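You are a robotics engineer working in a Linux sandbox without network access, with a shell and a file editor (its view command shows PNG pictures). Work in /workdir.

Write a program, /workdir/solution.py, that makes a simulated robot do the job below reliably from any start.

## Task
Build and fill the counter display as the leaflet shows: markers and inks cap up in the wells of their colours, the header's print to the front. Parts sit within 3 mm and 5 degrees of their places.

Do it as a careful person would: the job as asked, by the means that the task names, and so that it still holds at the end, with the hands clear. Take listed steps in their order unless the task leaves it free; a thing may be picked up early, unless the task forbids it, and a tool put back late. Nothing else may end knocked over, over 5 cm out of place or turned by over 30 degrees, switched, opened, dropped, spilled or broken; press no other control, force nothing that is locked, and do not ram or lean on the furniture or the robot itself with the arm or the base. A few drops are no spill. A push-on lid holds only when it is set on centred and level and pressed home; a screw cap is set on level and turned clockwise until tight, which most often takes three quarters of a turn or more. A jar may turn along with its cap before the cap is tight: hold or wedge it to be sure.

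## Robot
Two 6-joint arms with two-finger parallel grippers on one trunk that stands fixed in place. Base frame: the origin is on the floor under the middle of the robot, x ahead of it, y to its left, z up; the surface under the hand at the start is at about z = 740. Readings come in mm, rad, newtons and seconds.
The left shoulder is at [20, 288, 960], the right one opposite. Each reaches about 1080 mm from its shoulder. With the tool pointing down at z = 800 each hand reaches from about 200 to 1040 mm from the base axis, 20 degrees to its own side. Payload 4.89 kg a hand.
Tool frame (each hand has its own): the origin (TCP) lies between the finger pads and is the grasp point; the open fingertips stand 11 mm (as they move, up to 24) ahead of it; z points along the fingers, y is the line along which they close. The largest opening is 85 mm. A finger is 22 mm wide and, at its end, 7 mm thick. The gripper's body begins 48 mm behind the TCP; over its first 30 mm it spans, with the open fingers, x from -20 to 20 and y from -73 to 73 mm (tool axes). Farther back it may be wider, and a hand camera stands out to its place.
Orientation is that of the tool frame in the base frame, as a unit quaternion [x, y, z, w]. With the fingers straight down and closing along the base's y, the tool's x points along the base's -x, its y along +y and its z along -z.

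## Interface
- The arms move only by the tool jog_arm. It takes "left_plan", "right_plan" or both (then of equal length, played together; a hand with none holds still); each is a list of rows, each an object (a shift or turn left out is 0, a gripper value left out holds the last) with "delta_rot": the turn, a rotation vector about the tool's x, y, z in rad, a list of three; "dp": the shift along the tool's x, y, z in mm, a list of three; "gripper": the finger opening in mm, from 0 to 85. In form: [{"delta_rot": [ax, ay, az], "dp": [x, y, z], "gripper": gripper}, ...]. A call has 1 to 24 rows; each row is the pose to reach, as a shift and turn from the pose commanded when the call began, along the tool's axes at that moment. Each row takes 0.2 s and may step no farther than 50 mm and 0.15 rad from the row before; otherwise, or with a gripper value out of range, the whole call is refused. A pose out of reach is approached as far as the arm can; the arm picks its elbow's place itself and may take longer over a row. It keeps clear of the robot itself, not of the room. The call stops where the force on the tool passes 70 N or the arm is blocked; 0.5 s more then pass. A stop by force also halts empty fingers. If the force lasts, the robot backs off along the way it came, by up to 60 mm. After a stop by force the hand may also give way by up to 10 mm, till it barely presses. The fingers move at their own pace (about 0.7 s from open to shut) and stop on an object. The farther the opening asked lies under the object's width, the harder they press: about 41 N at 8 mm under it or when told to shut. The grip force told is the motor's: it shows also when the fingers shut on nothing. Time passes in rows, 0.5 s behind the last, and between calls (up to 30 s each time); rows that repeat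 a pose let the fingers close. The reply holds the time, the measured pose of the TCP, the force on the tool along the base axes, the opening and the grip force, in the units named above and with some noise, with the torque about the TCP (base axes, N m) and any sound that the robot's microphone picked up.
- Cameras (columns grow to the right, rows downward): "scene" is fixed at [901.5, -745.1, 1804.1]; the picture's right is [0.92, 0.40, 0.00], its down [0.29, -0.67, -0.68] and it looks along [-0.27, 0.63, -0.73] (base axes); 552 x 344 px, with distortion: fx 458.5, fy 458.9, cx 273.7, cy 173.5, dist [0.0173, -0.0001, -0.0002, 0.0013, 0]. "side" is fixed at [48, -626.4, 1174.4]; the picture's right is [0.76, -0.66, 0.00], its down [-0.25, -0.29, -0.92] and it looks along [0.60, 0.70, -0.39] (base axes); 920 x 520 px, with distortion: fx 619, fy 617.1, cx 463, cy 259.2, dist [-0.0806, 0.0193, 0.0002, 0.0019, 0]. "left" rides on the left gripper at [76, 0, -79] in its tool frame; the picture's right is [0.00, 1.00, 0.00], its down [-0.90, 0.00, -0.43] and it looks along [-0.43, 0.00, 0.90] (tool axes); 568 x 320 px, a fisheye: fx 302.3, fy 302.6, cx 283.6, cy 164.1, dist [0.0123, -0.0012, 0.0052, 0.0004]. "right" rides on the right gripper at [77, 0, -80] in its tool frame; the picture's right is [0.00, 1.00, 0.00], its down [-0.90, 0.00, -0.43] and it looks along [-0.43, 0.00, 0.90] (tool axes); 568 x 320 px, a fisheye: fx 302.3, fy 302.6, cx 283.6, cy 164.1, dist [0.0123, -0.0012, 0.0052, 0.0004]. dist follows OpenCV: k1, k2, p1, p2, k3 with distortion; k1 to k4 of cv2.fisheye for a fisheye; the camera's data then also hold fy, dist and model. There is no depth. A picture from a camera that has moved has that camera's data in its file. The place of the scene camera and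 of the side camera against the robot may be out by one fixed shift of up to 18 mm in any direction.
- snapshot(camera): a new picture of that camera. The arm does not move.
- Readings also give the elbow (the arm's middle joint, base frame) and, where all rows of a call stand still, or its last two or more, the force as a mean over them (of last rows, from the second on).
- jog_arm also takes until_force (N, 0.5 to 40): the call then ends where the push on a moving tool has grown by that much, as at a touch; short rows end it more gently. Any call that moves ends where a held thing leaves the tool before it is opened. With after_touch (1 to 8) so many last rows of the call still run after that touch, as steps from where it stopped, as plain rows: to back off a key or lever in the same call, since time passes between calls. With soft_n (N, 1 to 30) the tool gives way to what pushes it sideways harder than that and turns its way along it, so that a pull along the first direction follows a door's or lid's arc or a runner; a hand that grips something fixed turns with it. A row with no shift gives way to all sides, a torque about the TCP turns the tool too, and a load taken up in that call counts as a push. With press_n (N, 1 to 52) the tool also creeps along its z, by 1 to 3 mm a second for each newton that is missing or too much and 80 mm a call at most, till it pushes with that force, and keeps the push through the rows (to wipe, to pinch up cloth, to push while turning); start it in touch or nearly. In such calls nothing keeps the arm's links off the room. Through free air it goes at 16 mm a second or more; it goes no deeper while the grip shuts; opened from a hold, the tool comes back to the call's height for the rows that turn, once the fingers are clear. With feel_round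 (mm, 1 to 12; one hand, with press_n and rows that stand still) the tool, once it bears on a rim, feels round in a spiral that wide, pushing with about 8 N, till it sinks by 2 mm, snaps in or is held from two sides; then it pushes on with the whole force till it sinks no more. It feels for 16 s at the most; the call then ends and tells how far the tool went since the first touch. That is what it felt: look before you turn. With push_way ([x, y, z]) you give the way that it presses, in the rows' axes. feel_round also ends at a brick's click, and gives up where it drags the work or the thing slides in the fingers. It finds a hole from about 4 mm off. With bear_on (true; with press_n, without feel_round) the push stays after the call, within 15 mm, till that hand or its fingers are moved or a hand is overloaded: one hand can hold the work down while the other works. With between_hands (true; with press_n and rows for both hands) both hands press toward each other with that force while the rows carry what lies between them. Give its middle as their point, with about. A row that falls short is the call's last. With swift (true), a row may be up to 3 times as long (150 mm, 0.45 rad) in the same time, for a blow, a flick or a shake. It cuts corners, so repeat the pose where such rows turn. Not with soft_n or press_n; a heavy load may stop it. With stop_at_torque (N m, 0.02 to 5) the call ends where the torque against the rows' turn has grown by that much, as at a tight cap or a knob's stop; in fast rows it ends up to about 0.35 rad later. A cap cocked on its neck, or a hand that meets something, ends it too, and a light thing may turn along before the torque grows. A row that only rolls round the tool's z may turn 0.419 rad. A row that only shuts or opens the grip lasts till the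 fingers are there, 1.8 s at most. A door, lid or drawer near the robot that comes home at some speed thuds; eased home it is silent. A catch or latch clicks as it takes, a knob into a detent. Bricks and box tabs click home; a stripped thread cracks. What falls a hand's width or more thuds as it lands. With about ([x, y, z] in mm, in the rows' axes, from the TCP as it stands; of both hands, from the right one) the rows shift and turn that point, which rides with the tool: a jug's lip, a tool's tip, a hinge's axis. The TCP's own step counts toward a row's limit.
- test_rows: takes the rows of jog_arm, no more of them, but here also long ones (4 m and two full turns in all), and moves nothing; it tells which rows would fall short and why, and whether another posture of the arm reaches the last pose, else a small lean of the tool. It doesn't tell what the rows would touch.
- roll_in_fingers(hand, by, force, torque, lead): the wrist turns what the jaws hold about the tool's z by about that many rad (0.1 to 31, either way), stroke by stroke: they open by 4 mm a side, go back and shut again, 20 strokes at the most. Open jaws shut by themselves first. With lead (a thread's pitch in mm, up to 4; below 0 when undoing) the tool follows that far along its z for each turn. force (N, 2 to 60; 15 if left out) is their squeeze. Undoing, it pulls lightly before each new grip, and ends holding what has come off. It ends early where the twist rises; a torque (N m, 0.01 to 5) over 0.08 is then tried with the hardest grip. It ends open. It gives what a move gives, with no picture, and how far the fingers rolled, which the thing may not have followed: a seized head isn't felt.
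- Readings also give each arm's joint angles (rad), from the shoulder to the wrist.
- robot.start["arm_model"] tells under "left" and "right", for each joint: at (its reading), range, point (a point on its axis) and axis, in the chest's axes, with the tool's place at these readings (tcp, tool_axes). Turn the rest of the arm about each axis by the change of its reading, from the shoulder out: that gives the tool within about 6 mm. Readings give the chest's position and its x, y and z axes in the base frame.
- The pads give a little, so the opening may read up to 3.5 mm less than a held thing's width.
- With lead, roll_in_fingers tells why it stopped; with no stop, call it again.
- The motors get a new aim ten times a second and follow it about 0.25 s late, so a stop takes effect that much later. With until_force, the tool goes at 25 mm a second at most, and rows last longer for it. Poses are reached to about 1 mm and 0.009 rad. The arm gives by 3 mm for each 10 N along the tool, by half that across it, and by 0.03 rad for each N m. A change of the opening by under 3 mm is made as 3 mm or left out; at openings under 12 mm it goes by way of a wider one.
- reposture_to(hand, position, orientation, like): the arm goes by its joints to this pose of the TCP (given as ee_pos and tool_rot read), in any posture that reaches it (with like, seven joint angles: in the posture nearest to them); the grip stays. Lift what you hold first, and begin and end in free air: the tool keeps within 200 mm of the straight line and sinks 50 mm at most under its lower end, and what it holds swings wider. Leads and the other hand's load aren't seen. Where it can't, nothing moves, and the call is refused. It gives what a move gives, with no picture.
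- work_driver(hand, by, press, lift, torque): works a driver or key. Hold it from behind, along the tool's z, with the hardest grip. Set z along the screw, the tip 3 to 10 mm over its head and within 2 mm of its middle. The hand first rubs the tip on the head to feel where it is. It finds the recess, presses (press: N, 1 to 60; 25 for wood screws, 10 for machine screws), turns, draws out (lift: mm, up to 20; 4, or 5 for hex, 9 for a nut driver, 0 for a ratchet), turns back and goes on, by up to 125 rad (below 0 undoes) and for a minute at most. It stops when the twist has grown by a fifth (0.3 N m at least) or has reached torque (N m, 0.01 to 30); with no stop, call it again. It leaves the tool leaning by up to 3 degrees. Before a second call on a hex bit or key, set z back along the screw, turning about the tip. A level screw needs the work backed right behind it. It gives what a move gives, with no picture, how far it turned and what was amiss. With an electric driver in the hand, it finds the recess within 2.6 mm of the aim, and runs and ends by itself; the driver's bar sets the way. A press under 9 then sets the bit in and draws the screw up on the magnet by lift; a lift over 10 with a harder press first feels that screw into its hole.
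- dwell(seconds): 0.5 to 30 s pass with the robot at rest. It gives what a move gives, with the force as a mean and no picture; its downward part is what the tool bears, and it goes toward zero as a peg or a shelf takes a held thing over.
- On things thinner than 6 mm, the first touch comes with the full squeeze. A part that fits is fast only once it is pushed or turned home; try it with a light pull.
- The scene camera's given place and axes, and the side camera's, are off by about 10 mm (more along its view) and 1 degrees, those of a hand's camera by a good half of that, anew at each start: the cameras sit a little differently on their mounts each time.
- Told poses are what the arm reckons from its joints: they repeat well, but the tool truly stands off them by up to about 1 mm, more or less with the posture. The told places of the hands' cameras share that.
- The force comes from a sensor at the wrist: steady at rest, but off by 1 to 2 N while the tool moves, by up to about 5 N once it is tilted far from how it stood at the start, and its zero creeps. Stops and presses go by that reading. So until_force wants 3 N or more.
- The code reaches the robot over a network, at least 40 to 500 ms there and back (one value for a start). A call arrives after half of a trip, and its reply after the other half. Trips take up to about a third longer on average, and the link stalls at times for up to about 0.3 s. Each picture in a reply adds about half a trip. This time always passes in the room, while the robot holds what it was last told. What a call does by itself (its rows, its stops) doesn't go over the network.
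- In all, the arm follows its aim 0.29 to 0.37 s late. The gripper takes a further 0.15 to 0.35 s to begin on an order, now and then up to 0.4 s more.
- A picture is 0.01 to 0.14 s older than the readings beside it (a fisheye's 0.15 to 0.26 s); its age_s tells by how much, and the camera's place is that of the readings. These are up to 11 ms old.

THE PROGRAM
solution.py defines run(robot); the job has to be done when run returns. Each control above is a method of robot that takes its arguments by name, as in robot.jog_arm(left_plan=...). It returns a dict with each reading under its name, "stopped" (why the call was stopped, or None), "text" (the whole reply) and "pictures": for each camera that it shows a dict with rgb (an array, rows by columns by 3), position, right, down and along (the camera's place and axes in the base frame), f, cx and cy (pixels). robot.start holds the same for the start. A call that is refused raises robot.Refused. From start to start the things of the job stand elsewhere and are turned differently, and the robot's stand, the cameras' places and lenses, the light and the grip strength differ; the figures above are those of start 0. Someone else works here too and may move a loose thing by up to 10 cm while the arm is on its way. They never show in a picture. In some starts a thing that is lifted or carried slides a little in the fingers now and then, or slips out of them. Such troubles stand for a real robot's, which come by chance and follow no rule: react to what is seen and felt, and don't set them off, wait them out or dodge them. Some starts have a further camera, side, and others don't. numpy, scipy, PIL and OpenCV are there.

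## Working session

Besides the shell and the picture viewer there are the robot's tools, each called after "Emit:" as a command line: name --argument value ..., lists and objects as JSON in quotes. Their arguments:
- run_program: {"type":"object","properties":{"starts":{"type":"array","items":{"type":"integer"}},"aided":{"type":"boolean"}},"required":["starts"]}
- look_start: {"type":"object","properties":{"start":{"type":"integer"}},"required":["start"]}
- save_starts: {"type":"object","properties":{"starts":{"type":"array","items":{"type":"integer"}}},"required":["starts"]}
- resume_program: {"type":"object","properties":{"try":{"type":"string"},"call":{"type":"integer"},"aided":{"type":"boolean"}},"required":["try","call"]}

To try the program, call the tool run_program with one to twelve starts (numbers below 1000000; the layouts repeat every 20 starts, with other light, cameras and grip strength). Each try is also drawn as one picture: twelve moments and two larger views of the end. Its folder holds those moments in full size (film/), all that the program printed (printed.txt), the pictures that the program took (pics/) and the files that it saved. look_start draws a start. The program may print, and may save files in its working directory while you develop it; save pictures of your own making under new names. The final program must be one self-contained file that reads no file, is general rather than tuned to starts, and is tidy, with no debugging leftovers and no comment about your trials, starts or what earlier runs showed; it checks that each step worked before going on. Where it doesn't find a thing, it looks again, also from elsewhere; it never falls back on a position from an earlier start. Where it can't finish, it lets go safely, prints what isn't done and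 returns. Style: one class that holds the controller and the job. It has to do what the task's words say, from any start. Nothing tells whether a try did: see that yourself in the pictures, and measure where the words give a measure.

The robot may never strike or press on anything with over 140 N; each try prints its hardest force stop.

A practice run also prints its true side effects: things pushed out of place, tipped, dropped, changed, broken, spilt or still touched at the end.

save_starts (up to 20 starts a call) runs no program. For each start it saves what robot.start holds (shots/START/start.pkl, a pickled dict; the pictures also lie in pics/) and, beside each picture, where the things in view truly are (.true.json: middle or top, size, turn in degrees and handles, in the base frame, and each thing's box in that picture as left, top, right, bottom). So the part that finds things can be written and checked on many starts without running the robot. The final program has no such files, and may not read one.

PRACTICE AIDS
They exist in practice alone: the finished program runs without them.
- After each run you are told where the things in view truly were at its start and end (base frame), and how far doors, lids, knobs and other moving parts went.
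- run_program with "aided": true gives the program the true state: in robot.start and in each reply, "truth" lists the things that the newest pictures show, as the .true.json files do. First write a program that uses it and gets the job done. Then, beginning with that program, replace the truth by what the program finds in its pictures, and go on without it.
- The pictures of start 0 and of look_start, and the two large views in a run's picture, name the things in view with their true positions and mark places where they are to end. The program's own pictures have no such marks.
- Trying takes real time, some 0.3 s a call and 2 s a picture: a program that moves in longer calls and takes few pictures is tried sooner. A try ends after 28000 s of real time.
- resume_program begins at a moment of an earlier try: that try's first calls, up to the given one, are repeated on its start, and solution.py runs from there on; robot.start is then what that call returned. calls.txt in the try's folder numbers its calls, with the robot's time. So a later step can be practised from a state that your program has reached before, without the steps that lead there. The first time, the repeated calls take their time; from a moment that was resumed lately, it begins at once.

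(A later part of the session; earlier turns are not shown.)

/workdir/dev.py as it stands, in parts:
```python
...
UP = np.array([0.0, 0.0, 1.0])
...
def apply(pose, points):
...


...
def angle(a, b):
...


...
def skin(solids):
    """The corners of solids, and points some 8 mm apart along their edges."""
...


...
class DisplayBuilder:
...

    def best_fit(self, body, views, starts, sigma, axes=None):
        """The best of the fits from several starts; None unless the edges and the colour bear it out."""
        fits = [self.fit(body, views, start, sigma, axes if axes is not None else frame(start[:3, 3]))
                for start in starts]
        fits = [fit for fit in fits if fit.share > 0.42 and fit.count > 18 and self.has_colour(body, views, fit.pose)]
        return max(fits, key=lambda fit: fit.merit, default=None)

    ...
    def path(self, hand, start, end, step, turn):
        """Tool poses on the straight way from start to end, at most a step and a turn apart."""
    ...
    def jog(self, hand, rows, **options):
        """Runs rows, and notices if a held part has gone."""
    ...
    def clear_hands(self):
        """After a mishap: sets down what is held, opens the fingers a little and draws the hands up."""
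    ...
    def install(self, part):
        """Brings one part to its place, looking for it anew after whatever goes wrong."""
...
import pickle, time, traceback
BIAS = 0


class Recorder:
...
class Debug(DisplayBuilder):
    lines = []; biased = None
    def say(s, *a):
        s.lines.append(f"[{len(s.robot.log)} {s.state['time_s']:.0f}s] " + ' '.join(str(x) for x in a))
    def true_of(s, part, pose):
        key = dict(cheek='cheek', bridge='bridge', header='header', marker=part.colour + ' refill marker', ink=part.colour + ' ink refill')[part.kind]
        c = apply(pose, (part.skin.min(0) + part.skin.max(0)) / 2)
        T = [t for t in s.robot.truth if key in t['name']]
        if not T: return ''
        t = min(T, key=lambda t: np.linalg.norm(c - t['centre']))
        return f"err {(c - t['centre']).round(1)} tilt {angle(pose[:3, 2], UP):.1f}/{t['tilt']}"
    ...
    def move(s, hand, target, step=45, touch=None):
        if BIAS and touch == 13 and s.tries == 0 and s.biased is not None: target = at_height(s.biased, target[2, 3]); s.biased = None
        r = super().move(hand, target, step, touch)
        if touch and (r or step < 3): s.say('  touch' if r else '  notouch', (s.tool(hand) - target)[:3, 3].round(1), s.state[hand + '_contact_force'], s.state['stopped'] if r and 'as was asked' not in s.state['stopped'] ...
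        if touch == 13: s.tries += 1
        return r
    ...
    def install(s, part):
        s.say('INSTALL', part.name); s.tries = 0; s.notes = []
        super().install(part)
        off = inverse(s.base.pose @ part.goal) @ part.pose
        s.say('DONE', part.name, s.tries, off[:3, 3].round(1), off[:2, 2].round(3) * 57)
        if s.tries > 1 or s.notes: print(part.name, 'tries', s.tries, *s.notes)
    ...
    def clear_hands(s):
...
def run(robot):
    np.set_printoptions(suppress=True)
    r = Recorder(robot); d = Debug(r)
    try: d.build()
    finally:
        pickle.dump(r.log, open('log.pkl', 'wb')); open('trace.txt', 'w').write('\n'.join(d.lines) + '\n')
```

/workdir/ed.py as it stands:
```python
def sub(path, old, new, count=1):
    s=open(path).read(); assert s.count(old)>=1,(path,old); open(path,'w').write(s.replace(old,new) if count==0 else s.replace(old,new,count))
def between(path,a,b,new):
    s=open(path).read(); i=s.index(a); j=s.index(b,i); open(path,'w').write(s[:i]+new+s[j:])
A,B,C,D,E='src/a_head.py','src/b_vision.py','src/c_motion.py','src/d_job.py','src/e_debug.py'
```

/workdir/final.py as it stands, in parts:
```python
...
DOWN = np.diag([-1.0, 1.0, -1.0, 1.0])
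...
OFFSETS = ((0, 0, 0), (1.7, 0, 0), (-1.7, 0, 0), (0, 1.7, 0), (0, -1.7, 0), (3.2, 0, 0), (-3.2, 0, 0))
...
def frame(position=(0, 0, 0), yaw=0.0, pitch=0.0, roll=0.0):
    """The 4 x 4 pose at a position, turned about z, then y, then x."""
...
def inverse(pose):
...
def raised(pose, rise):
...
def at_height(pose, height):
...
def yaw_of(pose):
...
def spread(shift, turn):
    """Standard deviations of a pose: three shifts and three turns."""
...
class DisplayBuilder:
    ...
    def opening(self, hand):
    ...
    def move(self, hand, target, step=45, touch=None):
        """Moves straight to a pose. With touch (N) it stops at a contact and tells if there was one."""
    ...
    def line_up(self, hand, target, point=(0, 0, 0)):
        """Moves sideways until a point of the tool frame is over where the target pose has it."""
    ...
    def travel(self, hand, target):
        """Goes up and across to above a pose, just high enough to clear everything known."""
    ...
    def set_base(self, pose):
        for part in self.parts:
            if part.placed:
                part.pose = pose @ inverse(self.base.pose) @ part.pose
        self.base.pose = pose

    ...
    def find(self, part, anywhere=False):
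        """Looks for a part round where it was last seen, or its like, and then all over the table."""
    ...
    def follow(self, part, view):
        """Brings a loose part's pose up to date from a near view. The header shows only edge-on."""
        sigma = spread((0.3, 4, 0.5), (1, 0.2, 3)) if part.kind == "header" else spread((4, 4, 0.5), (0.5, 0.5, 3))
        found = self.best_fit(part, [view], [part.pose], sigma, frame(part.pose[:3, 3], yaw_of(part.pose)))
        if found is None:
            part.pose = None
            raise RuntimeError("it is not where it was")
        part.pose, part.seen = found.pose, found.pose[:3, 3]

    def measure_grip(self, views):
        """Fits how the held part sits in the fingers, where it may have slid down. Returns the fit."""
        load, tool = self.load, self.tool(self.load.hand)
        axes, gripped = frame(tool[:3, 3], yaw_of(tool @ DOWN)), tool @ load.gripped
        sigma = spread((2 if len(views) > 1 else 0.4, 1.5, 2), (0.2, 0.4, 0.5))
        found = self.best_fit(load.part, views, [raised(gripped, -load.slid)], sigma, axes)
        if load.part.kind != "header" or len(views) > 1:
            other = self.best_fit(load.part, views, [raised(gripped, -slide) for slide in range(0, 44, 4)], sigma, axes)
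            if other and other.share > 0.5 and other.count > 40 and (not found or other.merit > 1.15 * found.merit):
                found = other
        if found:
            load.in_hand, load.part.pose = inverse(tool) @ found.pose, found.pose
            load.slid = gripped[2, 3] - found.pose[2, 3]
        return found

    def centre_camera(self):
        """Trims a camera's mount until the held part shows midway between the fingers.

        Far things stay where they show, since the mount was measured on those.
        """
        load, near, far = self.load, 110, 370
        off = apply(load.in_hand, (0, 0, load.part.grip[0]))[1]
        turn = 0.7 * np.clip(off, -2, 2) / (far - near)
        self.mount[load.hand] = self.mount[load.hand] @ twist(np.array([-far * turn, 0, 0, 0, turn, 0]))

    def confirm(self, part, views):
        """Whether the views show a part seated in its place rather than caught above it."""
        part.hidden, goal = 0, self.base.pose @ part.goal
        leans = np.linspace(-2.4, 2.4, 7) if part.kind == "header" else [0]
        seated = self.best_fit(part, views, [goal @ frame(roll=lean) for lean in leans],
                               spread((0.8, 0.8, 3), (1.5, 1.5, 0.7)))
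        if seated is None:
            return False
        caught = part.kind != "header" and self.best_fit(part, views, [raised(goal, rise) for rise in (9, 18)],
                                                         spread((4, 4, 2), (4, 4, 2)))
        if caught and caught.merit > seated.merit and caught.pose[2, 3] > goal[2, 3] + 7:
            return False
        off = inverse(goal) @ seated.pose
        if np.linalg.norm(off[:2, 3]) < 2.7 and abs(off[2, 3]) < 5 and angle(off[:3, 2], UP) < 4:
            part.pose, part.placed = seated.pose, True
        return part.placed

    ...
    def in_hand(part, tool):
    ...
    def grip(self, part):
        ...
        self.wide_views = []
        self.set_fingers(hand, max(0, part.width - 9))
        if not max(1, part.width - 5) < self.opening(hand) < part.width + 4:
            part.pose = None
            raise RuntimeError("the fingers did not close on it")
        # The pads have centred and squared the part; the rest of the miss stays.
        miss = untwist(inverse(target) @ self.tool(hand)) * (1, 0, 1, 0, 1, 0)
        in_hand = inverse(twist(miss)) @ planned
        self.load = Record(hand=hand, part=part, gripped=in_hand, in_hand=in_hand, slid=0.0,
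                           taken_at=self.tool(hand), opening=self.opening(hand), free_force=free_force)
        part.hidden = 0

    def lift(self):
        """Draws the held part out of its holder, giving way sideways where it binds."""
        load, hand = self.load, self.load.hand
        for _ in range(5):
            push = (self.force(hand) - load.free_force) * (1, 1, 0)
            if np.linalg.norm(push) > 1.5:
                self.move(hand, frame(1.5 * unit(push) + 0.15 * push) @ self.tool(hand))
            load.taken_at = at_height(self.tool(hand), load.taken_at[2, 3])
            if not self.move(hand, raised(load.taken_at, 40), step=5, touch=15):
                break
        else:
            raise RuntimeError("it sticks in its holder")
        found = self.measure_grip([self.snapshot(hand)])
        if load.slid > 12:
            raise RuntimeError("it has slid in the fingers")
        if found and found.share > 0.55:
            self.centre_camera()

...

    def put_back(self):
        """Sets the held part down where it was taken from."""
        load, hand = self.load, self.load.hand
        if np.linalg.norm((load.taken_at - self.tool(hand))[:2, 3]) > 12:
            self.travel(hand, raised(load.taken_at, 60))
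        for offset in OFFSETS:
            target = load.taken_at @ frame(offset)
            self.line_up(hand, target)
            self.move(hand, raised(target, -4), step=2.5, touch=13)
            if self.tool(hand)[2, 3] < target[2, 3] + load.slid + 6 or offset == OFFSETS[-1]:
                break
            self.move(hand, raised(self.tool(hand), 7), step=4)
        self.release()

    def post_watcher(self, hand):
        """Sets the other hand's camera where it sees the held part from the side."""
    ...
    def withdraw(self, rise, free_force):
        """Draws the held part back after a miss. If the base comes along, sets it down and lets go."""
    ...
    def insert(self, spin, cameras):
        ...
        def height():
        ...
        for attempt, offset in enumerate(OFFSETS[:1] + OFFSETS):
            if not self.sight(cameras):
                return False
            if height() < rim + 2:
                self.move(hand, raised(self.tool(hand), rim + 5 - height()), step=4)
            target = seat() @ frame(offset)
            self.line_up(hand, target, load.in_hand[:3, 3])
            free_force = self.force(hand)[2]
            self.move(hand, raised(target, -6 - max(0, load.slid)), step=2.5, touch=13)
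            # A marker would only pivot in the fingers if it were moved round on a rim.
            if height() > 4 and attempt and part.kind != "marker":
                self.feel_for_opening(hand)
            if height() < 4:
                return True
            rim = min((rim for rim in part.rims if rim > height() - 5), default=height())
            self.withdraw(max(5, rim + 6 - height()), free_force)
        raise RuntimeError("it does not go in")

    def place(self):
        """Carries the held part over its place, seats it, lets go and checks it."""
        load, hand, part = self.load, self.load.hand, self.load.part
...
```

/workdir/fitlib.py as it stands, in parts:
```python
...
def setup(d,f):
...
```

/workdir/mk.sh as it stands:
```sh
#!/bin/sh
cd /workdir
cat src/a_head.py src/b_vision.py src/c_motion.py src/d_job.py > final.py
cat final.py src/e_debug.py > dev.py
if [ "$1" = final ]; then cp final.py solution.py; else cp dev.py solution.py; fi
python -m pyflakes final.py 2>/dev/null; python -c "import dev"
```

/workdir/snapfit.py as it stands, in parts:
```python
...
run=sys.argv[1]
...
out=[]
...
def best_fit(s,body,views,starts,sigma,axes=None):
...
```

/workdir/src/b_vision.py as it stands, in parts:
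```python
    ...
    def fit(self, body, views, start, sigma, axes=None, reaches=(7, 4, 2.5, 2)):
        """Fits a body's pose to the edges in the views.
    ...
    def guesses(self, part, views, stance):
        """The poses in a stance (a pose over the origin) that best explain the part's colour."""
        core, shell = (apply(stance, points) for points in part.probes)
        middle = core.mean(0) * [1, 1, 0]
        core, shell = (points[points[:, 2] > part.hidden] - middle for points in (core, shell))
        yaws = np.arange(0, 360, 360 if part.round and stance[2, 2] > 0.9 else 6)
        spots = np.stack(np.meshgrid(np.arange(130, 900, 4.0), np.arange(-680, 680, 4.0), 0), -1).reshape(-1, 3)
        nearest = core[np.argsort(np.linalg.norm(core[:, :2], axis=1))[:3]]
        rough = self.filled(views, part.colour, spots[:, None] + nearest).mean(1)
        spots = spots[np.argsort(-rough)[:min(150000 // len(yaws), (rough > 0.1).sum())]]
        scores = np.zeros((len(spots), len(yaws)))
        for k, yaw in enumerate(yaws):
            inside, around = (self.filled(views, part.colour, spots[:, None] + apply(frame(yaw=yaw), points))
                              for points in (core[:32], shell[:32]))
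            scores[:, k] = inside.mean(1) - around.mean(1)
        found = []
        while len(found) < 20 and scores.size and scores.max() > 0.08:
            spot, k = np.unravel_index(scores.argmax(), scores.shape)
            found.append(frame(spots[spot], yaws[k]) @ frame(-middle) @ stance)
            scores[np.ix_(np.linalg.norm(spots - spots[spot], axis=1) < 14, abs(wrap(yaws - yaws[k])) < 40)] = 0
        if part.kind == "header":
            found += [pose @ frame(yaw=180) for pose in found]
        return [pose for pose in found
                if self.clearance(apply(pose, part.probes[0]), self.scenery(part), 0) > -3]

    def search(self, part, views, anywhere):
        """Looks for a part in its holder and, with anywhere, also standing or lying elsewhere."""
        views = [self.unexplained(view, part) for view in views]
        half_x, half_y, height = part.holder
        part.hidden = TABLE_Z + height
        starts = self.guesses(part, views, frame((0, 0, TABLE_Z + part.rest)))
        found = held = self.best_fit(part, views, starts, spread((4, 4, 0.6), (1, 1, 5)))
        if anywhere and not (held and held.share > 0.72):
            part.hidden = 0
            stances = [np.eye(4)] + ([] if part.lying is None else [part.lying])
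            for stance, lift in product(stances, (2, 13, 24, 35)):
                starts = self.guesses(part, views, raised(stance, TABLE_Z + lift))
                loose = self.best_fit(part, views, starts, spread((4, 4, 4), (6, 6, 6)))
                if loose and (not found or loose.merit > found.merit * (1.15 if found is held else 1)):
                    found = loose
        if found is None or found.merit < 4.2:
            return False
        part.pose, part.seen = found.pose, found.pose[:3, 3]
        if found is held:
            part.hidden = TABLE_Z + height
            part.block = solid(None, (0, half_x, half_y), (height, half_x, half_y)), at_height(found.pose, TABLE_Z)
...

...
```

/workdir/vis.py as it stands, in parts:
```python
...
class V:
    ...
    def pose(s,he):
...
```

```bash
cd /workdir && python - <<'EOF'
from ed import *
# upright prior in holders
sub(B,"found = held = self.best_fit(part, views, starts, spread((4, 4, 0.6), (1, 1, 5)))",
      "lean = 1 if part.kind == \"header\" else 0.15\n        found = held = self.best_fit(part, views, starts, spread((4, 4, 0.6), (lean, lean, 5)))")
between(D,'''        sigma = spread((0.3, 4, 0.5), (1, 0.2, 3)) if part.kind''','''        found = self.best_fit(part, [view], [part.pose]''','''        if part.kind == "header":
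            sigma = spread((0.3, 4, 0.5), (1, 0.2, 3))
        elif part.hidden:
            sigma = spread((4, 4, 0.5), (0.15, 0.15, 3))
        else:
            sigma = spread((4, 4, 1), (1, 1, 3))
''')
between(D,'''    def measure_grip(self, views):''','''    def centre_camera''','''    def measure_grip(self, views):
        """Fits how the held part sits in the fingers. Returns the fit.

        The part may have slid down, and one that has met a rim may have pivoted between the pads.
        """
        load, tool = self.load, self.tool(self.load.hand)
        axes, gripped = frame(tool[:3, 3], yaw_of(tool @ DOWN)), tool @ load.gripped
        pivots = load.knocked and len(views) > 1
        sigma = spread((2 if len(views) > 1 else 0.4, 1.5, 2), (0.2, 4 if pivots else 0.4, 0.5))
        starts = [axes @ frame(pitch=pitch) @ inverse(axes) @ raised(gripped, -load.slid)
                  for pitch in ((0, -3, 3) if pivots else (0,))]
        found = self.best_fit(load.part, views, starts, sigma, axes)
        if load.part.kind != "header" or len(views) > 1:
            other = self.best_fit(load.part, views, [raised(gripped, -slide) for slide in range(0, 44, 4)], sigma, axes)
            if other and other.share > 0.5 and other.count > 40 and (not found or other.merit > 1.15 * found.merit):
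                found = other
        if found:
            load.in_hand, load.part.pose = inverse(tool) @ found.pose, found.pose
            load.slid = gripped[2, 3] - found.pose[2, 3]
            if pivots:
                load.gripped = inverse(tool) @ raised(found.pose, load.slid)
        return found

''')
sub(D,"if caught and caught.merit > seated.merit and caught.pose[2, 3] > goal[2, 3] + 7:","if caught and caught.share > seated.share and caught.pose[2, 3] > goal[2, 3] + 7:")
sub(D,'''        self.load = Record(hand=hand, part=part, gripped=in_hand, in_hand=in_hand, slid=0.0,
                           taken_at=self.tool(hand), opening=self.opening(hand), free_force=free_force)
''','''        self.load = Record(hand=hand, part=part, gripped=in_hand, in_hand=in_hand, slid=0.0, knocked=False,
                           origin=self.tool(hand) @ in_hand, opening=self.opening(hand), free_force=free_force)
''')
sub(D,'''            load.taken_at = at_height(self.tool(hand), load.taken_at[2, 3])
            if not self.move(hand, raised(load.taken_at, 40), step=5, touch=15):''','''            load.origin = at_height(self.tool(hand) @ load.in_hand, load.origin[2, 3])
            if not self.move(hand, raised(load.origin, 40) @ inverse(load.in_hand), step=5, touch=15):''')
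between(D,'''        if np.linalg.norm((load.taken_at''','''            self.move(hand, raised(self.tool(hand), 7), step=4)''','''        home = load.origin @ inverse(load.in_hand)
        if np.linalg.norm((home - self.tool(hand))[:2, 3]) > 25:
            self.travel(hand, raised(home, 60))
        for offset in OFFSETS:
            target = frame(offset) @ home
            self.line_up(hand, target, load.in_hand[:3, 3])
            self.lower(raised(target, -4))
            if self.tool(hand)[2, 3] < target[2, 3] + 6 or offset == OFFSETS[-1]:
                break
''')
sub(D,'''    def put_back(self):''','''    def lower(self, target):
        """Lowers the held part until it bears. A marker pivots between the pads under more than a light push."""
        step, touch = (1.5, 6) if self.load.part.kind == "marker" else (2.5, 13)
        self.move(self.load.hand, target, step, touch)

    def put_back(self):''')
sub(D,"            self.move(hand, raised(target, -6 - max(0, load.slid)), step=2.5, touch=13)\n","            self.lower(raised(target, -6 - max(0, load.slid)))\n")
sub(D,'''            self.withdraw(max(5, rim + 6 - height()), free_force)
''','''            self.withdraw(max(5, rim + 6 - height()), free_force)
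            load.knocked = True
            if len(cameras) == 1:
                cameras = cameras + self.post_watcher(hand)
''')
sub(D,'''                for part in self.parts:
                    if part.hand == hand:
                        self.find(part)
''','''                for part in sorted(self.parts, key=lambda part: part.kind == "cheek"):
                    if part.hand == hand:
                        self.find(part)
''')
sub(E,"if BIAS and touch == 13 and s.tries == 0 and s.biased is not None","if BIAS and (step, touch) in ((1.5, 6), (2.5, 13)) and s.tries == 0 and s.biased is not None")
sub(E,"if touch == 13: s.tries += 1","if (step, touch) in ((1.5, 6), (2.5, 13)): s.tries += 1")
EOF
./mk.sh; grep -n "taken_at" src/*.py; cat > tc.py <<'EOF'
"""Checks confirm() on the recorded views."""
from fitlib import *
import glob
from multiprocessing import Pool
def work(run):
    d,F=load(run); seen=set(); out=[]
    for f in F:
        if f['who']!='confirm' or f['n'] in seen or f['name']=='header': continue
        seen.add(f['n']); p,V=setup(d,f); d.lines=[]; p.placed=False; ok=d.confirm(p,V)
        L=[l.split(p.name)[1].split() for l in d.lines]
        sh=[float(l[1]) if l[0]!='NONE' else 0 for l in L]
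        if not ok or sh[0]<0.6 or sh[0]-sh[1]<0.1: out.append((run[4:],f['n'],p.name,ok,[' '.join(l) for l in L]))
    return out
if __name__=='__main__':
    runs=[p.split('/')[1] for p in sorted(glob.glob('runs/01[4-9]*/fits.pkl'))]
    for r in sum(Pool(2).map(work,runs),[]): print(*r)
EOF
python snapfit.py 013_start42 >/dev/null; python - <<'EOF'
from tc import *
for r in work('013_start42'): print(*r)
EOF
python tc.py | grep -v "purple marker False"
```

```text
start42 222 blue marker True ['1 0.7 62 err [-0.7 -1.9 -1.8] tilt 0.6/0', '2 0.6 56 err [-2.4 -0.5 6.4] tilt 3.0/0']
start42 293 orange marker True ['1 0.88 79 err [-1.8 -1.7 -0.1] tilt 0.6/0', '2 0.82 73 err [-2.6 -0.9 6.4] tilt 3.6/0']
start42 359 purple marker False ['1 0.62 53 err [ 1.7 -2.3 -15.5] tilt 0.6/6', '2 0.75 66 err [-0.1 -2.1 -8.6] tilt 3.5/6']
start42 396 black ink True ['1 0.52 44 err [ 0.2 -0.5 -1.4] tilt 0.5/0', '2 0.48 53 err [3. 1.5 5.6] tilt 2.7/0']
start100 103 first cheek True ['1 0.69 159 err [-0.2 -0.1 -2.5] tilt 0.1/0', '2 0.59 191 err [-0.2 -0.2 15.6] tilt 1.6/0']
start100 237 blue marker True ['1 0.53 89 err [-0.1 0.5 -0.8] tilt 0.7/1', 'NONE 0.33 61 True err [-0.4 -0.3 8.2] tilt 0.0/1']
start101 136 second cheek False ['NONE 0.0 0 False err [-121.3 -161. 0.7] tilt 0.0/0']
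start110 247 blue marker True ['1 0.55 107 err [-0.7 1.2 -2. ] tilt 0.3/0', 'NONE 0.28 56 True err [-0.7 2. 7.9] tilt 0.0/0']
start112 247 blue marker True ['1 0.58 98 err [ 0.9 1.1 -0. ] tilt 0.2/0', '2 0.47 79 err [-1. 2.7 5.8] tilt 2.8/0']
start114 102 first cheek True ['1 0.67 162 err [ 0.1 -0.4 -1.4] tilt 0.5/0', '2 0.64 194 err [ 0.2 -0.5 16.4] tilt 0.9/0']
start115 163 bridge False ['NONE 0.0 0 False err [ 59.9 -299.8 55.8] tilt 0.0/0']
start115 266 blue marker True ['1 0.58 110 err [ 1.2 -1.2 -1.7] tilt 0.2/0', 'NONE 0.3 65 True err [ 1.2 -1.4 8.1] tilt 0.0/0']
```

```bash
cd /workdir && python - <<'EOF'
from ed import *
sub(E,"BIAS = 0\n","BIAS = 0\nDROPS = 4\n")
sub(E,'''        if BIAS and (step, touch)''','''        if s.load and s.load.hand == hand and s.load.part.name in s.drops:
            stage, k = s.drops[s.load.part.name]; now = s.tool(hand); way = (target - now)[:3, 3]
            up = target[2, 3] - (s.load.origin @ inverse(s.load.in_hand))[2, 3]; want = 15 + 70 * k
            if stage == 'lift' and up > want and way[2] > 2 or stage == 'mid' and np.linalg.norm(way[:2]) > 100:
                P = s.path(hand, now, target, 2, 8)
                super().move(hand, raised(target, want - up) if stage == 'lift' else P[int(len(P) * (0.15 + 0.6 * k))], step)
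                part = s.load.part; del s.drops[part.name]; s.say('DROP', stage, s.tool(hand)[:3, 3].round())
                s.jog(hand, [dict(gripper=part.width + 8)] * 4); s.jog(hand, [dict(dp=[0, 0, 0])] * 8)
                t = s.truth_of(part, part.pose); print('DROP', part.name, stage, t and (t['centre'], t['tilt']))
                s.jog(hand, [dict(gripper=max(0, part.width - 9))] * 5)
        if BIAS and (step, touch)''')
between(E,"    def true_of(s, part, pose):","    def best_fit",'''    def truth_of(s, part, pose):
        key = dict(cheek='cheek', bridge='bridge', header='header', marker=part.colour + ' refill marker', ink=part.colour + ' ink refill')[part.kind]
        c = apply(pose, (part.skin.min(0) + part.skin.max(0)) / 2)
        return min([t for t in s.robot.truth if key in t['name']], key=lambda t: np.linalg.norm(c - t['centre']), default=None)
    def true_of(s, part, pose):
        t = s.truth_of(part, pose); c = apply(pose, (part.skin.min(0) + part.skin.max(0)) / 2)
        return f"err {(c - t['centre']).round(1)} tilt {angle(pose[:3, 2], UP):.1f}/{t['tilt']}" if t else ''
''')
sub(E,'''        super().install(part)
''','''        try: super().install(part)
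        except RuntimeError as e:
            if not (DROPS and part.round): raise
            print('GAVE UP', part.name); s.clear_hands(); return
''')
sub(E,"r = Recorder(robot); d = Debug(r)\n","""r = Recorder(robot); d = Debug(r)
    g = np.random.default_rng(int(robot.start['pictures']['left']['rgb'].sum()))
    d.drops = {d.parts[i].name: (g.choice(['lift', 'lift', 'mid']), g.uniform()) for i in g.choice(12, DROPS, replace=False)}
""")
sub(E,"lines = []; biased = None","lines = []; biased = None; drops = {}")
EOF
./mk.sh; python -m pyflakes dev.py
```

```text
python3.13: No module named pyflakes
```

Emit:
run_program --starts '[103,107,116,119,122,126]' --aided true

```text
start 103: the program ran to its end; ended at 1193 s after 744 calls; force stops 0; side effects: none; picture: runs/015_start103/film.png
truly, at the start (base frame, mm): white display base middle [588.0, -49.0, 752.0], turned -167.0 degrees; teal side cheek middle [670.0, 245.0, 783.0], turned -90.0 degrees; teal side cheek middle [670.0, 155.0, 783.0], turned -90.0 degrees; printed header board middle [718.0, 200.0, 844.0], turned -90.0 degrees; teal marker bridge middle [530.0, 205.0, 759.0], turned -90.0 degrees; black refill marker middle [713.0, -390.0, 811.0], turned -90.0 degrees; blue refill marker middle [658.0, -445.0, 811.0], turned -90.0 degrees; green refill marker middle [658.0, -335.0, 811.0], turned -90.0 degrees; orange refill marker middle [713.0, -445.0, 811.0], turned -90.0 degrees; red refill marker middle [713.0, -335.0, 811.0], turned -90.0 degrees; purple refill marker middle [658.0, -390.0, 811.0], turned -90.0 degrees; black ink refill middle [578.0, -380.0, 777.0], turned -53.0 degrees; blue ink refill middle [506.0, -284.0, 777.0], turned -53.0 degrees;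 red ink refill middle [542.0, -332.0, 777.0], turned -53.0 degrees; ink bottle tray middle [542.0, -332.0, 746.0], turned -53.0 degrees
truly, at the end (base frame, mm): white display base middle [588.0, -50.0, 752.0], turned -167.0 degrees; teal side cheek middle [701.0, -35.0, 785.0], turned -77.0 degrees; teal side cheek middle [479.0, -85.0, 785.0], turned -77.0 degrees; printed header board middle [600.0, -106.0, 846.0], turned -167.0 degrees; teal marker bridge middle [590.0, -60.0, 815.0], turned 13.0 degrees; black refill marker middle [672.0, -42.0, 813.0], turned -17.0 degrees; blue refill marker middle [639.0, -49.0, 813.0], turned -18.0 degrees; green refill marker middle [606.0, -56.0, 813.0], turned -30.0 degrees; orange refill marker middle [573.0, -63.0, 813.0], turned -57.0 degrees; red refill marker middle [540.0, -71.0, 813.0], turned -62.0 degrees; purple refill marker middle [507.0, -78.0, 813.0], turned -47.0 degrees; black ink refill middle [637.0, 2.0, 779.0], turned -120.0 degrees; blue ink refill middle [579.0, -12.0, 779.0], turned -131.0 degrees; red ink refill middle [520.0, -24.0, 779.0], turned -134.0 degrees; ink bottle tray middle [541.0, -333.0, 746.0], turned -53.0 degrees
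first cheek tries 1 push2 slid3 slid7
DROP second cheek lift ([670.0, 160.0, 788.0], 9)
second cheek: it slipped out of the fingers
second cheek tries 2 slid10 slid11 feel-18
DROP green marker lift ([657.0, -334.0, 812.0], 0)
green marker: it slipped out of the fingers
DROP orange marker lift ([712.0, -445.0, 812.0], 0)
orange marker: it has slid in the fingers
orange marker tries 2 slid34
DROP red ink mid ([519.0, -297.0, 777.0], 0)
red ink: it slipped out of the fingers
header tries 1 push2 lean0.8
The display is built and filled.

start 107: the program ran to its end; ended at 1138 s after 741 calls; force stops 0; side effects: none; picture: runs/015_start107/film.png
truly, at the start (base frame, mm): white display base middle [508.0, -111.0, 752.0], turned -162.0 degrees; teal side cheek middle [620.0, 295.0, 783.0], turned -90.0 degrees; teal side cheek middle [620.0, 205.0, 783.0], turned -90.0 degrees; printed header board middle [668.0, 250.0, 844.0], turned -90.0 degrees; teal marker bridge middle [480.0, 255.0, 759.0], turned -90.0 degrees; black refill marker middle [662.0, -340.0, 811.0], turned -90.0 degrees; blue refill marker middle [607.0, -395.0, 811.0], turned -90.0 degrees; green refill marker middle [607.0, -285.0, 811.0], turned -90.0 degrees; orange refill marker middle [662.0, -395.0, 811.0], turned -90.0 degrees; red refill marker middle [662.0, -285.0, 811.0], turned -90.0 degrees; purple refill marker middle [607.0, -340.0, 811.0], turned -90.0 degrees; black ink refill middle [449.0, -401.0, 777.0], turned -98.0 degrees; blue ink refill middle [465.0, -282.0, 777.0], turned -98.0 degrees; red ink refill middle [457.0, -341.0, 777.0], turned -98.0 degrees; ink bottle tray middle [457.0, -341.0, 746.0], turned -98.0 degrees; leaflet middle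 [819.0, -157.0, 873.0], turned -87.0 degrees
truly, at the end (base frame, mm): white display base middle [508.0, -111.0, 752.0], turned -162.0 degrees; teal side cheek middle [619.0, -85.0, 785.0], turned -72.0 degrees; teal side cheek middle [402.0, -156.0, 785.0], turned -72.0 degrees; printed header board middle [525.0, -166.0, 846.0], turned -162.0 degrees; teal marker bridge middle [510.0, -121.0, 815.0], turned 18.0 degrees; black refill marker middle [591.0, -93.0, 813.0], turned -26.0 degrees; blue refill marker middle [559.0, -106.0, 813.0], turned -39.0 degrees; green refill marker middle [526.0, -116.0, 813.0], turned -116.0 degrees; orange refill marker middle [494.0, -126.0, 813.0], turned -73.0 degrees; red refill marker middle [462.0, -137.0, 813.0], turned -72.0 degrees; purple refill marker middle [430.0, -148.0, 813.0], turned -72.0 degrees; black ink refill middle [553.0, -55.0, 779.0], turned -165.0 degrees; blue ink refill middle [495.0, -73.0, 779.0], turned -154.0 degrees; red ink refill middle [438.0, -92.0, 779.0], turned 109.0 degrees; ink bottle tray middle [467.0, -348.0, 746.0], turned -92.0 degrees
DROP second cheek mid ([469.0, 19.0, 743.0], 90)
second cheek: it slipped out of the fingers
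second cheek tries 2 feel-19
DROP blue marker lift ([605.0, -396.0, 812.0], 2)
blue marker: it slipped out of the fingers
DROP orange marker lift ([662.0, -395.0, 812.0], 0)
orange marker: it slipped out of the fingers
DROP red ink mid ([477.0, -262.0, 760.0], 88)
red ink: it slipped out of the fingers
red ink: it is not where it was
red ink: there is no room to take it
red ink: there is no room to take it
header tries 1 lean0.8
The display is built and filled.

start 116: the program ran to its end; ended at 1168 s after 747 calls; force stops 0; side effects: none; picture: runs/015_start116/film.png
truly, at the start (base frame, mm): white display base middle [544.0, 8.0, 752.0], turned 75.0 degrees; teal side cheek middle [520.0, 345.0, 783.0], turned -90.0 degrees; teal side cheek middle [520.0, 255.0, 783.0], turned -90.0 degrees; printed header board middle [568.0, 300.0, 844.0], turned -90.0 degrees; teal marker bridge middle [380.0, 305.0, 759.0], turned -90.0 degrees; black refill marker middle [563.0, -290.0, 811.0], turned -90.0 degrees; blue refill marker middle [508.0, -345.0, 811.0], turned -90.0 degrees; green refill marker middle [508.0, -235.0, 811.0], turned -90.0 degrees; orange refill marker middle [563.0, -345.0, 811.0], turned -90.0 degrees; red refill marker middle [563.0, -235.0, 811.0], turned -90.0 degrees; purple refill marker middle [508.0, -290.0, 811.0], turned -90.0 degrees; black ink refill middle [356.0, -344.0, 777.0], turned -120.0 degrees; blue ink refill middle [416.0, -240.0, 777.0], turned -120.0 degrees; red ink refill middle [386.0, -292.0, 777.0], turned -120.0 degrees; leaflet middle [779.0, -41.0, 873.0], turned -94.0 degrees; ink bottle tray middle [386.0, -292.0, 746.0], turned -120.0 degrees
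truly, at the end (base frame, mm): white display base middle [544.0, 8.0, 752.0], turned 75.0 degrees; teal side cheek middle [563.0, 121.0, 785.0], turned -15.0 degrees; teal side cheek middle [506.0, -100.0, 785.0], turned 165.0 degrees; printed header board middle [488.0, 22.0, 846.0], turned 75.0 degrees; teal marker bridge middle [534.0, 10.0, 815.0], turned 75.0 degrees; black refill marker middle [513.0, -72.0, 813.0], turned -15.0 degrees; blue refill marker middle [453.0, -187.0, 757.0], turned 176.0 degrees; green refill marker middle [530.0, -7.0, 813.0], turned -69.0 degrees; orange refill marker middle [539.0, 26.0, 813.0], turned -30.0 degrees; red refill marker middle [653.0, -121.0, 749.0], turned -170.0 degrees; purple refill marker middle [555.0, 92.0, 813.0], turned -50.0 degrees; black ink refill middle [567.0, -60.0, 779.0], turned 120.0 degrees; blue ink refill middle [582.0, -2.0, 779.0], turned 31.0 degrees; red ink refill middle [597.0, 57.0, 779.0], turned 45.0 degrees; ink bottle tray middle [386.0, -292.0, 746.0], turned -120.0 degrees
bridge tries 1 slid4
DROP blue marker mid ([453.0, -187.0, 757.0], 82)
blue marker: it slipped out of the fingers
blue marker: there is no room to take it
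blue marker: there is no room to take it
blue marker: there is no room to take it
blue marker: there is no room to take it
blue marker: there is no room to take it
GAVE UP blue marker
green marker: it is not where it was
DROP green marker lift ([507.0, -235.0, 812.0], 1)
green marker: it slipped out of the fingers
DROP red marker mid ([653.0, -121.0, 749.0], 90)
red marker: it slipped out of the fingers
red marker: there is no room to take it
red marker: there is no room to take it
red marker: there is no room to take it
red marker: there is no room to take it
red marker: there is no room to take it
GAVE UP red marker
DROP black ink lift ([355.0, -344.0, 777.0], 0)
black ink: it slipped out of the fingers
header tries 1 lean0.8
Not done: blue marker, red marker

start 119: the program ran to its end; ended at 278 s after 179 calls; force stops 0; side effects: none; picture: runs/015_start119/film.png
truly, at the start (base frame, mm): white display base middle [378.0, -47.0, 752.0], turned 52.0 degrees; teal side cheek middle [470.0, 295.0, 783.0], turned -90.0 degrees; teal side cheek middle [470.0, 205.0, 783.0], turned -90.0 degrees; printed header board middle [518.0, 250.0, 844.0], turned -90.0 degrees; teal marker bridge middle [330.0, 255.0, 759.0], turned -90.0 degrees; black refill marker middle [513.0, -340.0, 811.0], turned -90.0 degrees; blue refill marker middle [458.0, -395.0, 811.0], turned -90.0 degrees; green refill marker middle [458.0, -285.0, 811.0], turned -90.0 degrees; orange refill marker middle [513.0, -395.0, 811.0], turned -90.0 degrees; red refill marker middle [513.0, -285.0, 811.0], turned -90.0 degrees; purple refill marker middle [458.0, -340.0, 811.0], turned -90.0 degrees; black ink refill middle [337.0, -429.0, 777.0], turned -104.0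 degrees; blue ink refill middle [366.0, -313.0, 777.0], turned -104.0 degrees; red ink refill middle [352.0, -371.0, 777.0], turned -104.0 degrees; leaflet middle [704.0, -114.0, 873.0], turned -75.0 degrees; ink bottle tray middle [352.0, -371.0, 746.0], turned -104.0 degrees
truly, at the end (base frame, mm): white display base middle [378.0, -47.0, 752.0], turned 52.0 degrees; teal side cheek middle [373.0, 159.0, 756.0], turned -110.0 degrees; teal side cheek middle [300.0, -131.0, 785.0], turned 142.0 degrees; printed header board middle [518.0, 250.0, 844.0], turned -90.0 degrees; teal marker bridge middle [326.0, 255.0, 759.0], turned -93.0 degrees; black refill marker middle [513.0, -340.0, 811.0], turned -90.0 degrees; blue refill marker middle [458.0, -395.0, 811.0], turned -90.0 degrees; green refill marker middle [458.0, -285.0, 811.0], turned -90.0 degrees; orange refill marker middle [513.0, -395.0, 811.0], turned -90.0 degrees; red refill marker middle [513.0, -285.0, 811.0], turned -90.0 degrees; purple refill marker middle [458.0, -340.0, 811.0], turned -90.0 degrees; black ink refill middle [337.0, -429.0, 777.0], turned -104.0 degrees; blue ink refill middle [366.0, -313.0, 777.0], turned -104.0 degrees; red ink refill middle [352.0, -371.0, 777.0], turned -104.0 degrees; ink bottle tray middle [352.0, -371.0, 746.0], turned -104.0 degrees
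DROP second cheek mid ([373.0, 159.0, 756.0], 73)
second cheek: it slipped out of the fingers
second cheek: there is no room to take it
second cheek: there is no room to take it
second cheek: there is no room to take it
second cheek: there is no room to take it
second cheek: there is no room to take it
Stopped: the second cheek could not be put in
Not done: second cheek, bridge, black marker, blue marker, green marker, orange marker, red marker, purple marker, black ink, blue ink, red ink, header

start 122: the program ran to its end; ended at 1280 s after 761 calls; force stops 0; side effects: none; picture: runs/015_start122/film.png
truly, at the start (base frame, mm): white display base middle [526.0, -80.0, 752.0], turned 127.0 degrees; teal side cheek middle [620.0, 295.0, 783.0], turned -90.0 degrees; teal side cheek middle [620.0, 205.0, 783.0], turned -90.0 degrees; printed header board middle [668.0, 250.0, 844.0], turned -90.0 degrees; teal marker bridge middle [480.0, 255.0, 759.0], turned -90.0 degrees; black refill marker middle [663.0, -340.0, 811.0], turned -90.0 degrees; blue refill marker middle [608.0, -395.0, 811.0], turned -90.0 degrees; green refill marker middle [608.0, -285.0, 811.0], turned -90.0 degrees; orange refill marker middle [663.0, -395.0, 811.0], turned -90.0 degrees; red refill marker middle [663.0, -285.0, 811.0], turned -90.0 degrees; purple refill marker middle [608.0, -340.0, 811.0], turned -90.0 degrees; black ink refill middle [495.0, -457.0, 777.0], turned -87.0 degrees; blue ink refill middle [490.0, -337.0, 777.0], turned -87.0 degrees; red ink refill middle [493.0, -397.0, 777.0], turned -87.0 degrees; ink bottle tray middle [493.0, -397.0, 746.0], turned -87.0 degrees; leaflet middle [873.0, 15.0, 873.0], turned -94.0 degrees
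truly, at the end (base frame, mm): white display base middle [526.0, -82.0, 752.0], turned 127.0 degrees; teal side cheek middle [587.0, -178.0, 785.0], turned -143.0 degrees; teal side cheek middle [448.0, 3.0, 785.0], turned 37.0 degrees; printed header board middle [479.0, -116.0, 846.0], turned 127.0 degrees; teal marker bridge middle [517.0, -88.0, 815.0], turned -53.0 degrees; black refill marker middle [569.0, -157.0, 813.0], turned -38.0 degrees; blue refill marker middle [548.0, -130.0, 813.0], turned -86.0 degrees; green refill marker middle [527.0, -101.0, 813.0], turned -159.0 degrees; orange refill marker middle [508.0, -75.0, 813.0], turned -112.0 degrees; red refill marker middle [486.0, -47.0, 813.0], turned -128.0 degrees; purple refill marker middle [466.0, -21.0, 813.0], turned -126.0 degrees; black ink refill middle [594.0, -105.0, 779.0], turned 180.0 degrees; blue ink refill middle [558.0, -57.0, 779.0], turned 136.0 degrees; red ink refill middle [521.0, -10.0, 779.0], turned -21.0 degrees; ink bottle tray middle [496.0, -402.0, 746.0], turned -89.0 degrees
DROP second cheek mid ([587.0, -177.0, 785.0], 0)
second cheek: it slipped out of the fingers
second cheek tries 2 feel-19
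DROP blue marker lift ([607.0, -396.0, 812.0], 0)
blue marker tries 2 slid27
DROP purple marker lift ([608.0, -340.0, 812.0], 0)
purple marker tries 2 slid17 slid16
DROP red ink lift ([484.0, -320.0, 760.0], 88)
red ink: it slipped out of the fingers
red ink: there is no room to take it
red ink tries 4 feel-3 feel-3 feel-16
header tries 2 push2 lean1.0
The display is built and filled.

start 126: the program ran to its end; ended at 1137 s after 775 calls; force stops 0; side effects: none; picture: runs/015_start126/film.png
truly, at the start (base frame, mm): white display base middle [434.0, -29.0, 752.0], turned -6.0 degrees; teal side cheek middle [520.0, 345.0, 783.0], turned -90.0 degrees; teal side cheek middle [520.0, 255.0, 783.0], turned -90.0 degrees; printed header board middle [568.0, 300.0, 844.0], turned -90.0 degrees; teal marker bridge middle [380.0, 305.0, 759.0], turned -90.0 degrees; black refill marker middle [562.0, -290.0, 811.0], turned -90.0 degrees; blue refill marker middle [507.0, -345.0, 811.0], turned -90.0 degrees; green refill marker middle [507.0, -235.0, 811.0], turned -90.0 degrees; orange refill marker middle [562.0, -345.0, 811.0], turned -90.0 degrees; red refill marker middle [562.0, -235.0, 811.0], turned -90.0 degrees; purple refill marker middle [507.0, -290.0, 811.0], turned -90.0 degrees; black ink refill middle [329.0, -382.0, 777.0], turned -85.0 degrees; blue ink refill middle [319.0, -262.0, 777.0], turned -85.0 degrees; red ink refill middle [324.0, -322.0, 777.0], turned -85.0 degrees; leaflet middle [750.0, -102.0, 873.0], turned -84.0 degrees
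truly, at the end (base frame, mm): white display base middle [434.0, -29.0, 752.0], turned -6.0 degrees; teal side cheek middle [549.0, -32.0, 785.0], turned -96.0 degrees; teal side cheek middle [322.0, -6.0, 785.0], turned -96.0 degrees; printed header board middle [440.0, 29.0, 846.0], turned -6.0 degrees; teal marker bridge middle [436.0, -19.0, 815.0], turned 174.0 degrees; black refill marker middle [350.0, -8.0, 813.0], turned -7.0 degrees; blue refill marker middle [385.0, -14.0, 813.0], turned -37.0 degrees; green refill marker middle [418.0, -17.0, 813.0], turned -127.0 degrees; orange refill marker middle [452.0, -20.0, 813.0], turned -83.0 degrees; red refill marker middle [485.0, -24.0, 813.0], turned -81.0 degrees; purple refill marker middle [519.0, -27.0, 813.0], turned -81.0 degrees; black ink refill middle [371.0, -62.0, 779.0], turned 73.0 degrees; blue ink refill middle [430.0, -68.0, 779.0], turned 24.0 degrees; red ink refill middle [490.0, -75.0, 779.0], turned 52.0 degrees; ink bottle tray middle [324.0, -322.0, 746.0], turned -85.0 degrees
DROP second cheek lift ([520.0, 340.0, 789.0], 10)
second cheek: it slipped out of the fingers
second cheek tries 1 push3
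DROP blue marker lift ([507.0, -345.0, 812.0], 0)
blue marker: it has slid in the fingers
blue marker tries 2 slid21
green marker: it does not show in its place
DROP orange marker lift ([563.0, -345.0, 812.0], 0)
orange marker: it has slid in the fingers
orange marker tries 2 slid34
DROP black ink lift ([329.0, -382.0, 777.0], 0)
black ink: it has slid in the fingers
black ink tries 2 slid16
header tries 1 lean1.2
The display is built and filled.
```

```bash
cd /workdir && python - <<'EOF'
import pickle,re,numpy as np
for run,key in (('015_start116','INSTALL red marker'),('015_start116','INSTALL blue marker'),('015_start119','INSTALL second cheek')):
    T=open(f'runs/{run}/trace.txt').read().split('\n'); i=[k for k,l in enumerate(T) if key in l][0]
    j=[k for k,l in enumerate(T) if k>i and 'CLEAR' in l]
    print('\n'.join(l[:120] for l in T[j[0]:j[1]+1] if 'base' not in l))
    a=int(T[j[1]-1].split()[0][1:]); b=int(T[j[1]].split()[0][1:])
    L=pickle.load(open(f'runs/{run}/log.pkl','rb'))
    for k in range(a,b):
        if L[k][0]=='test_rows': print(k,list(L[k][1]),L[k][2].get('text','')[:420].replace('\n',' | '))
EOF
```

```text
[430 666s] CLEAR
[443 679s]    confirm red marker NONE 0.15 11 False err [-106.3  180.    64.4] tilt 0.0/90
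[443 679s]    search red marker 20 0.66 113 err [-0.4 -1.8 -0.4] tilt 90.1/90
[443 679s]    search red marker 19 0.63 104 err [-2.3 -1.3  3.1] tilt 93.5/90
[443 679s]    search red marker 20 0.49 84 err [-6.6 -0.7 12.9] tilt 98.1/90
[444 690s] CLEAR
[232 360s] CLEAR
[245 373s]    confirm blue marker NONE 0.0 0 False err [ 68.1 147.3  56.4] tilt 0.0/82
[245 373s]    search blue marker 11 0.79 136 err [ 0.5 -0.7 -1.5] tilt 84.6/82
[245 373s]    search blue marker 14 0.67 115 err [ 0.3 -2.  -1.6] tilt 96.2/82
[245 373s]    search blue marker 19 0.69 120 err [-0.2 -1.9  0.6] tilt 98.3/82
[245 373s]    search blue marker 19 0.52 104 err [-0.  -0.4 13.2] tilt 99.5/82
[246 381s] CLEAR
[130 185s] CLEAR
[143 198s]    confirm second cheek NONE 0.0 0 False err [  66.9 -110.1   28.7] tilt 0.0/73
[143 198s]    search second cheek 20 0.78 32 err [-65.5  17.   24.5] tilt 7.3/73
[143 198s]    search second cheek 20 0.98 85 err [-1.8  0.5 -3.8] tilt 80.5/73
[143 198s]    search second cheek 20 0.84 74 err [-2.9  0.9 -1.7] tilt 85.3/73
[143 198s]    search second cheek 20 0.6 61 err [10.9 -4.4 -3.3] tilt 102.7/73
[143 198s]    search second cheek 20 0.48 45 err [-4.1  2.3 10. ] tilt 98.4/73
[144 209s] CLEAR
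```

```bash
cd /workdir && cat > slips.py <<'EOF'
"""Where held things slid or left the fingers, by the truth in the logs."""
import pickle,glob,sys,numpy as np
for p in sorted(sum((glob.glob(f'runs/{k}*/log.pkl') for k in sys.argv[1:]),[])):
    L=pickle.load(open(p,'rb')); ev=[]; prev={}; lifts=0; t0={}
    for i,(n,kw,r) in enumerate(L):
        if n!='jog_arm': continue
        for h in ('left','right'):
            if h+'_plan' not in kw: continue
            pos=np.array(r[h+'_ee_pos']); hold=r[h+'_finger_force']>8
            T=[t for t in r.get('truth',[]) if any(k in t['name'] for k in('cheek','bridge','marker','ink refill','header'))]
            q=prev.get(h)
            if q and 'left the tool' in (r['stopped'] or '') and not any('gripper' in x for x in kw[h+'_plan']): ev.append(f"OUT {q[0][:9]} up{pos[2]-q[3][2]:.0f} far{np.linalg.norm((pos-q[3])[:2]):.0f} t{r['time_s']-t0[h]:.0f}")
            if not hold or not T: prev[h]=None if not hold else q; continue
            if q is None:
                t=min(T,key=lambda t:np.linalg.norm(np.array(t['centre'][:2])-pos[:2])); prev[h]=(t['name'],pos[2]-t['centre'][2],pos,pos); lifts+=1; t0[h]=r['time_s']; continue
            C=[t for t in T if t['name']==q[0]]
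            if not C: continue
            t=min(C,key=lambda t:np.linalg.norm(np.array(t['centre'][:2])-pos[:2])); d=pos[2]-t['centre'][2]
            if d-q[1]>2.6: ev.append(f"{q[0][:9]} {d-q[1]:.0f}mm up{q[2][2]-q[3][2]:.0f}-{pos[2]-q[3][2]:.0f} far{np.linalg.norm((pos-q[3])[:2]):.0f}")
            prev[h]=(q[0],d,pos,q[3])
    print(p.split('/')[1],lifts,'; '.join(ev))
EOF
python slips.py 011 013 014
```

```text
011_start17 9 teal mark 6mm up313-312 far89; teal mark 4mm up311-310 far342; teal mark 6mm up222-302 far343; teal mark 6mm up40-223 far1; teal mark 3mm up389-389 far90; teal mark 5mm up314-313 far343
011_start26 13 teal side 5mm up205-105 far327; teal mark 5mm up104-103 far327; black ink 3mm up0-40 far1
011_start31 8 
011_start33 14 printed h 28mm up0-39 far0
011_start38 8 teal mark 6mm up223-224 far308; teal mark 4mm up389-390 far309; teal mark 6mm up472-471 far84
011_start9 13 printed h 5mm up171-171 far290
013_start17 17 teal side 5mm up40-236 far1; teal mark 6mm up221-220 far346; printed h 17mm up0-17 far1
013_start31 14 
013_start33 14 
013_start38 14 printed h 4mm up172-173 far240
013_start42 13 teal mark 5mm up119-120 far344; printed h 8mm up174-172 far410
013_start44 13 
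014_start100 13 teal side 7mm up56-25 far314; teal mark 5mm up224-224 far341
014_start101 15 
014_start103 10 OUT purple re up137 far0 t6
014_start105 13 
014_start107 9 
014_start108 15 
014_start110 14 
014_start112 13 
014_start114 13 
014_start115 14 teal side 5mm up206-206 far367; OUT teal mark up24 far1 t3; red refil 3mm up40-171 far0
014_start17 13 
014_start42 15 printed h 4mm up0-39 far1; printed h 3mm up39-174 far1
```

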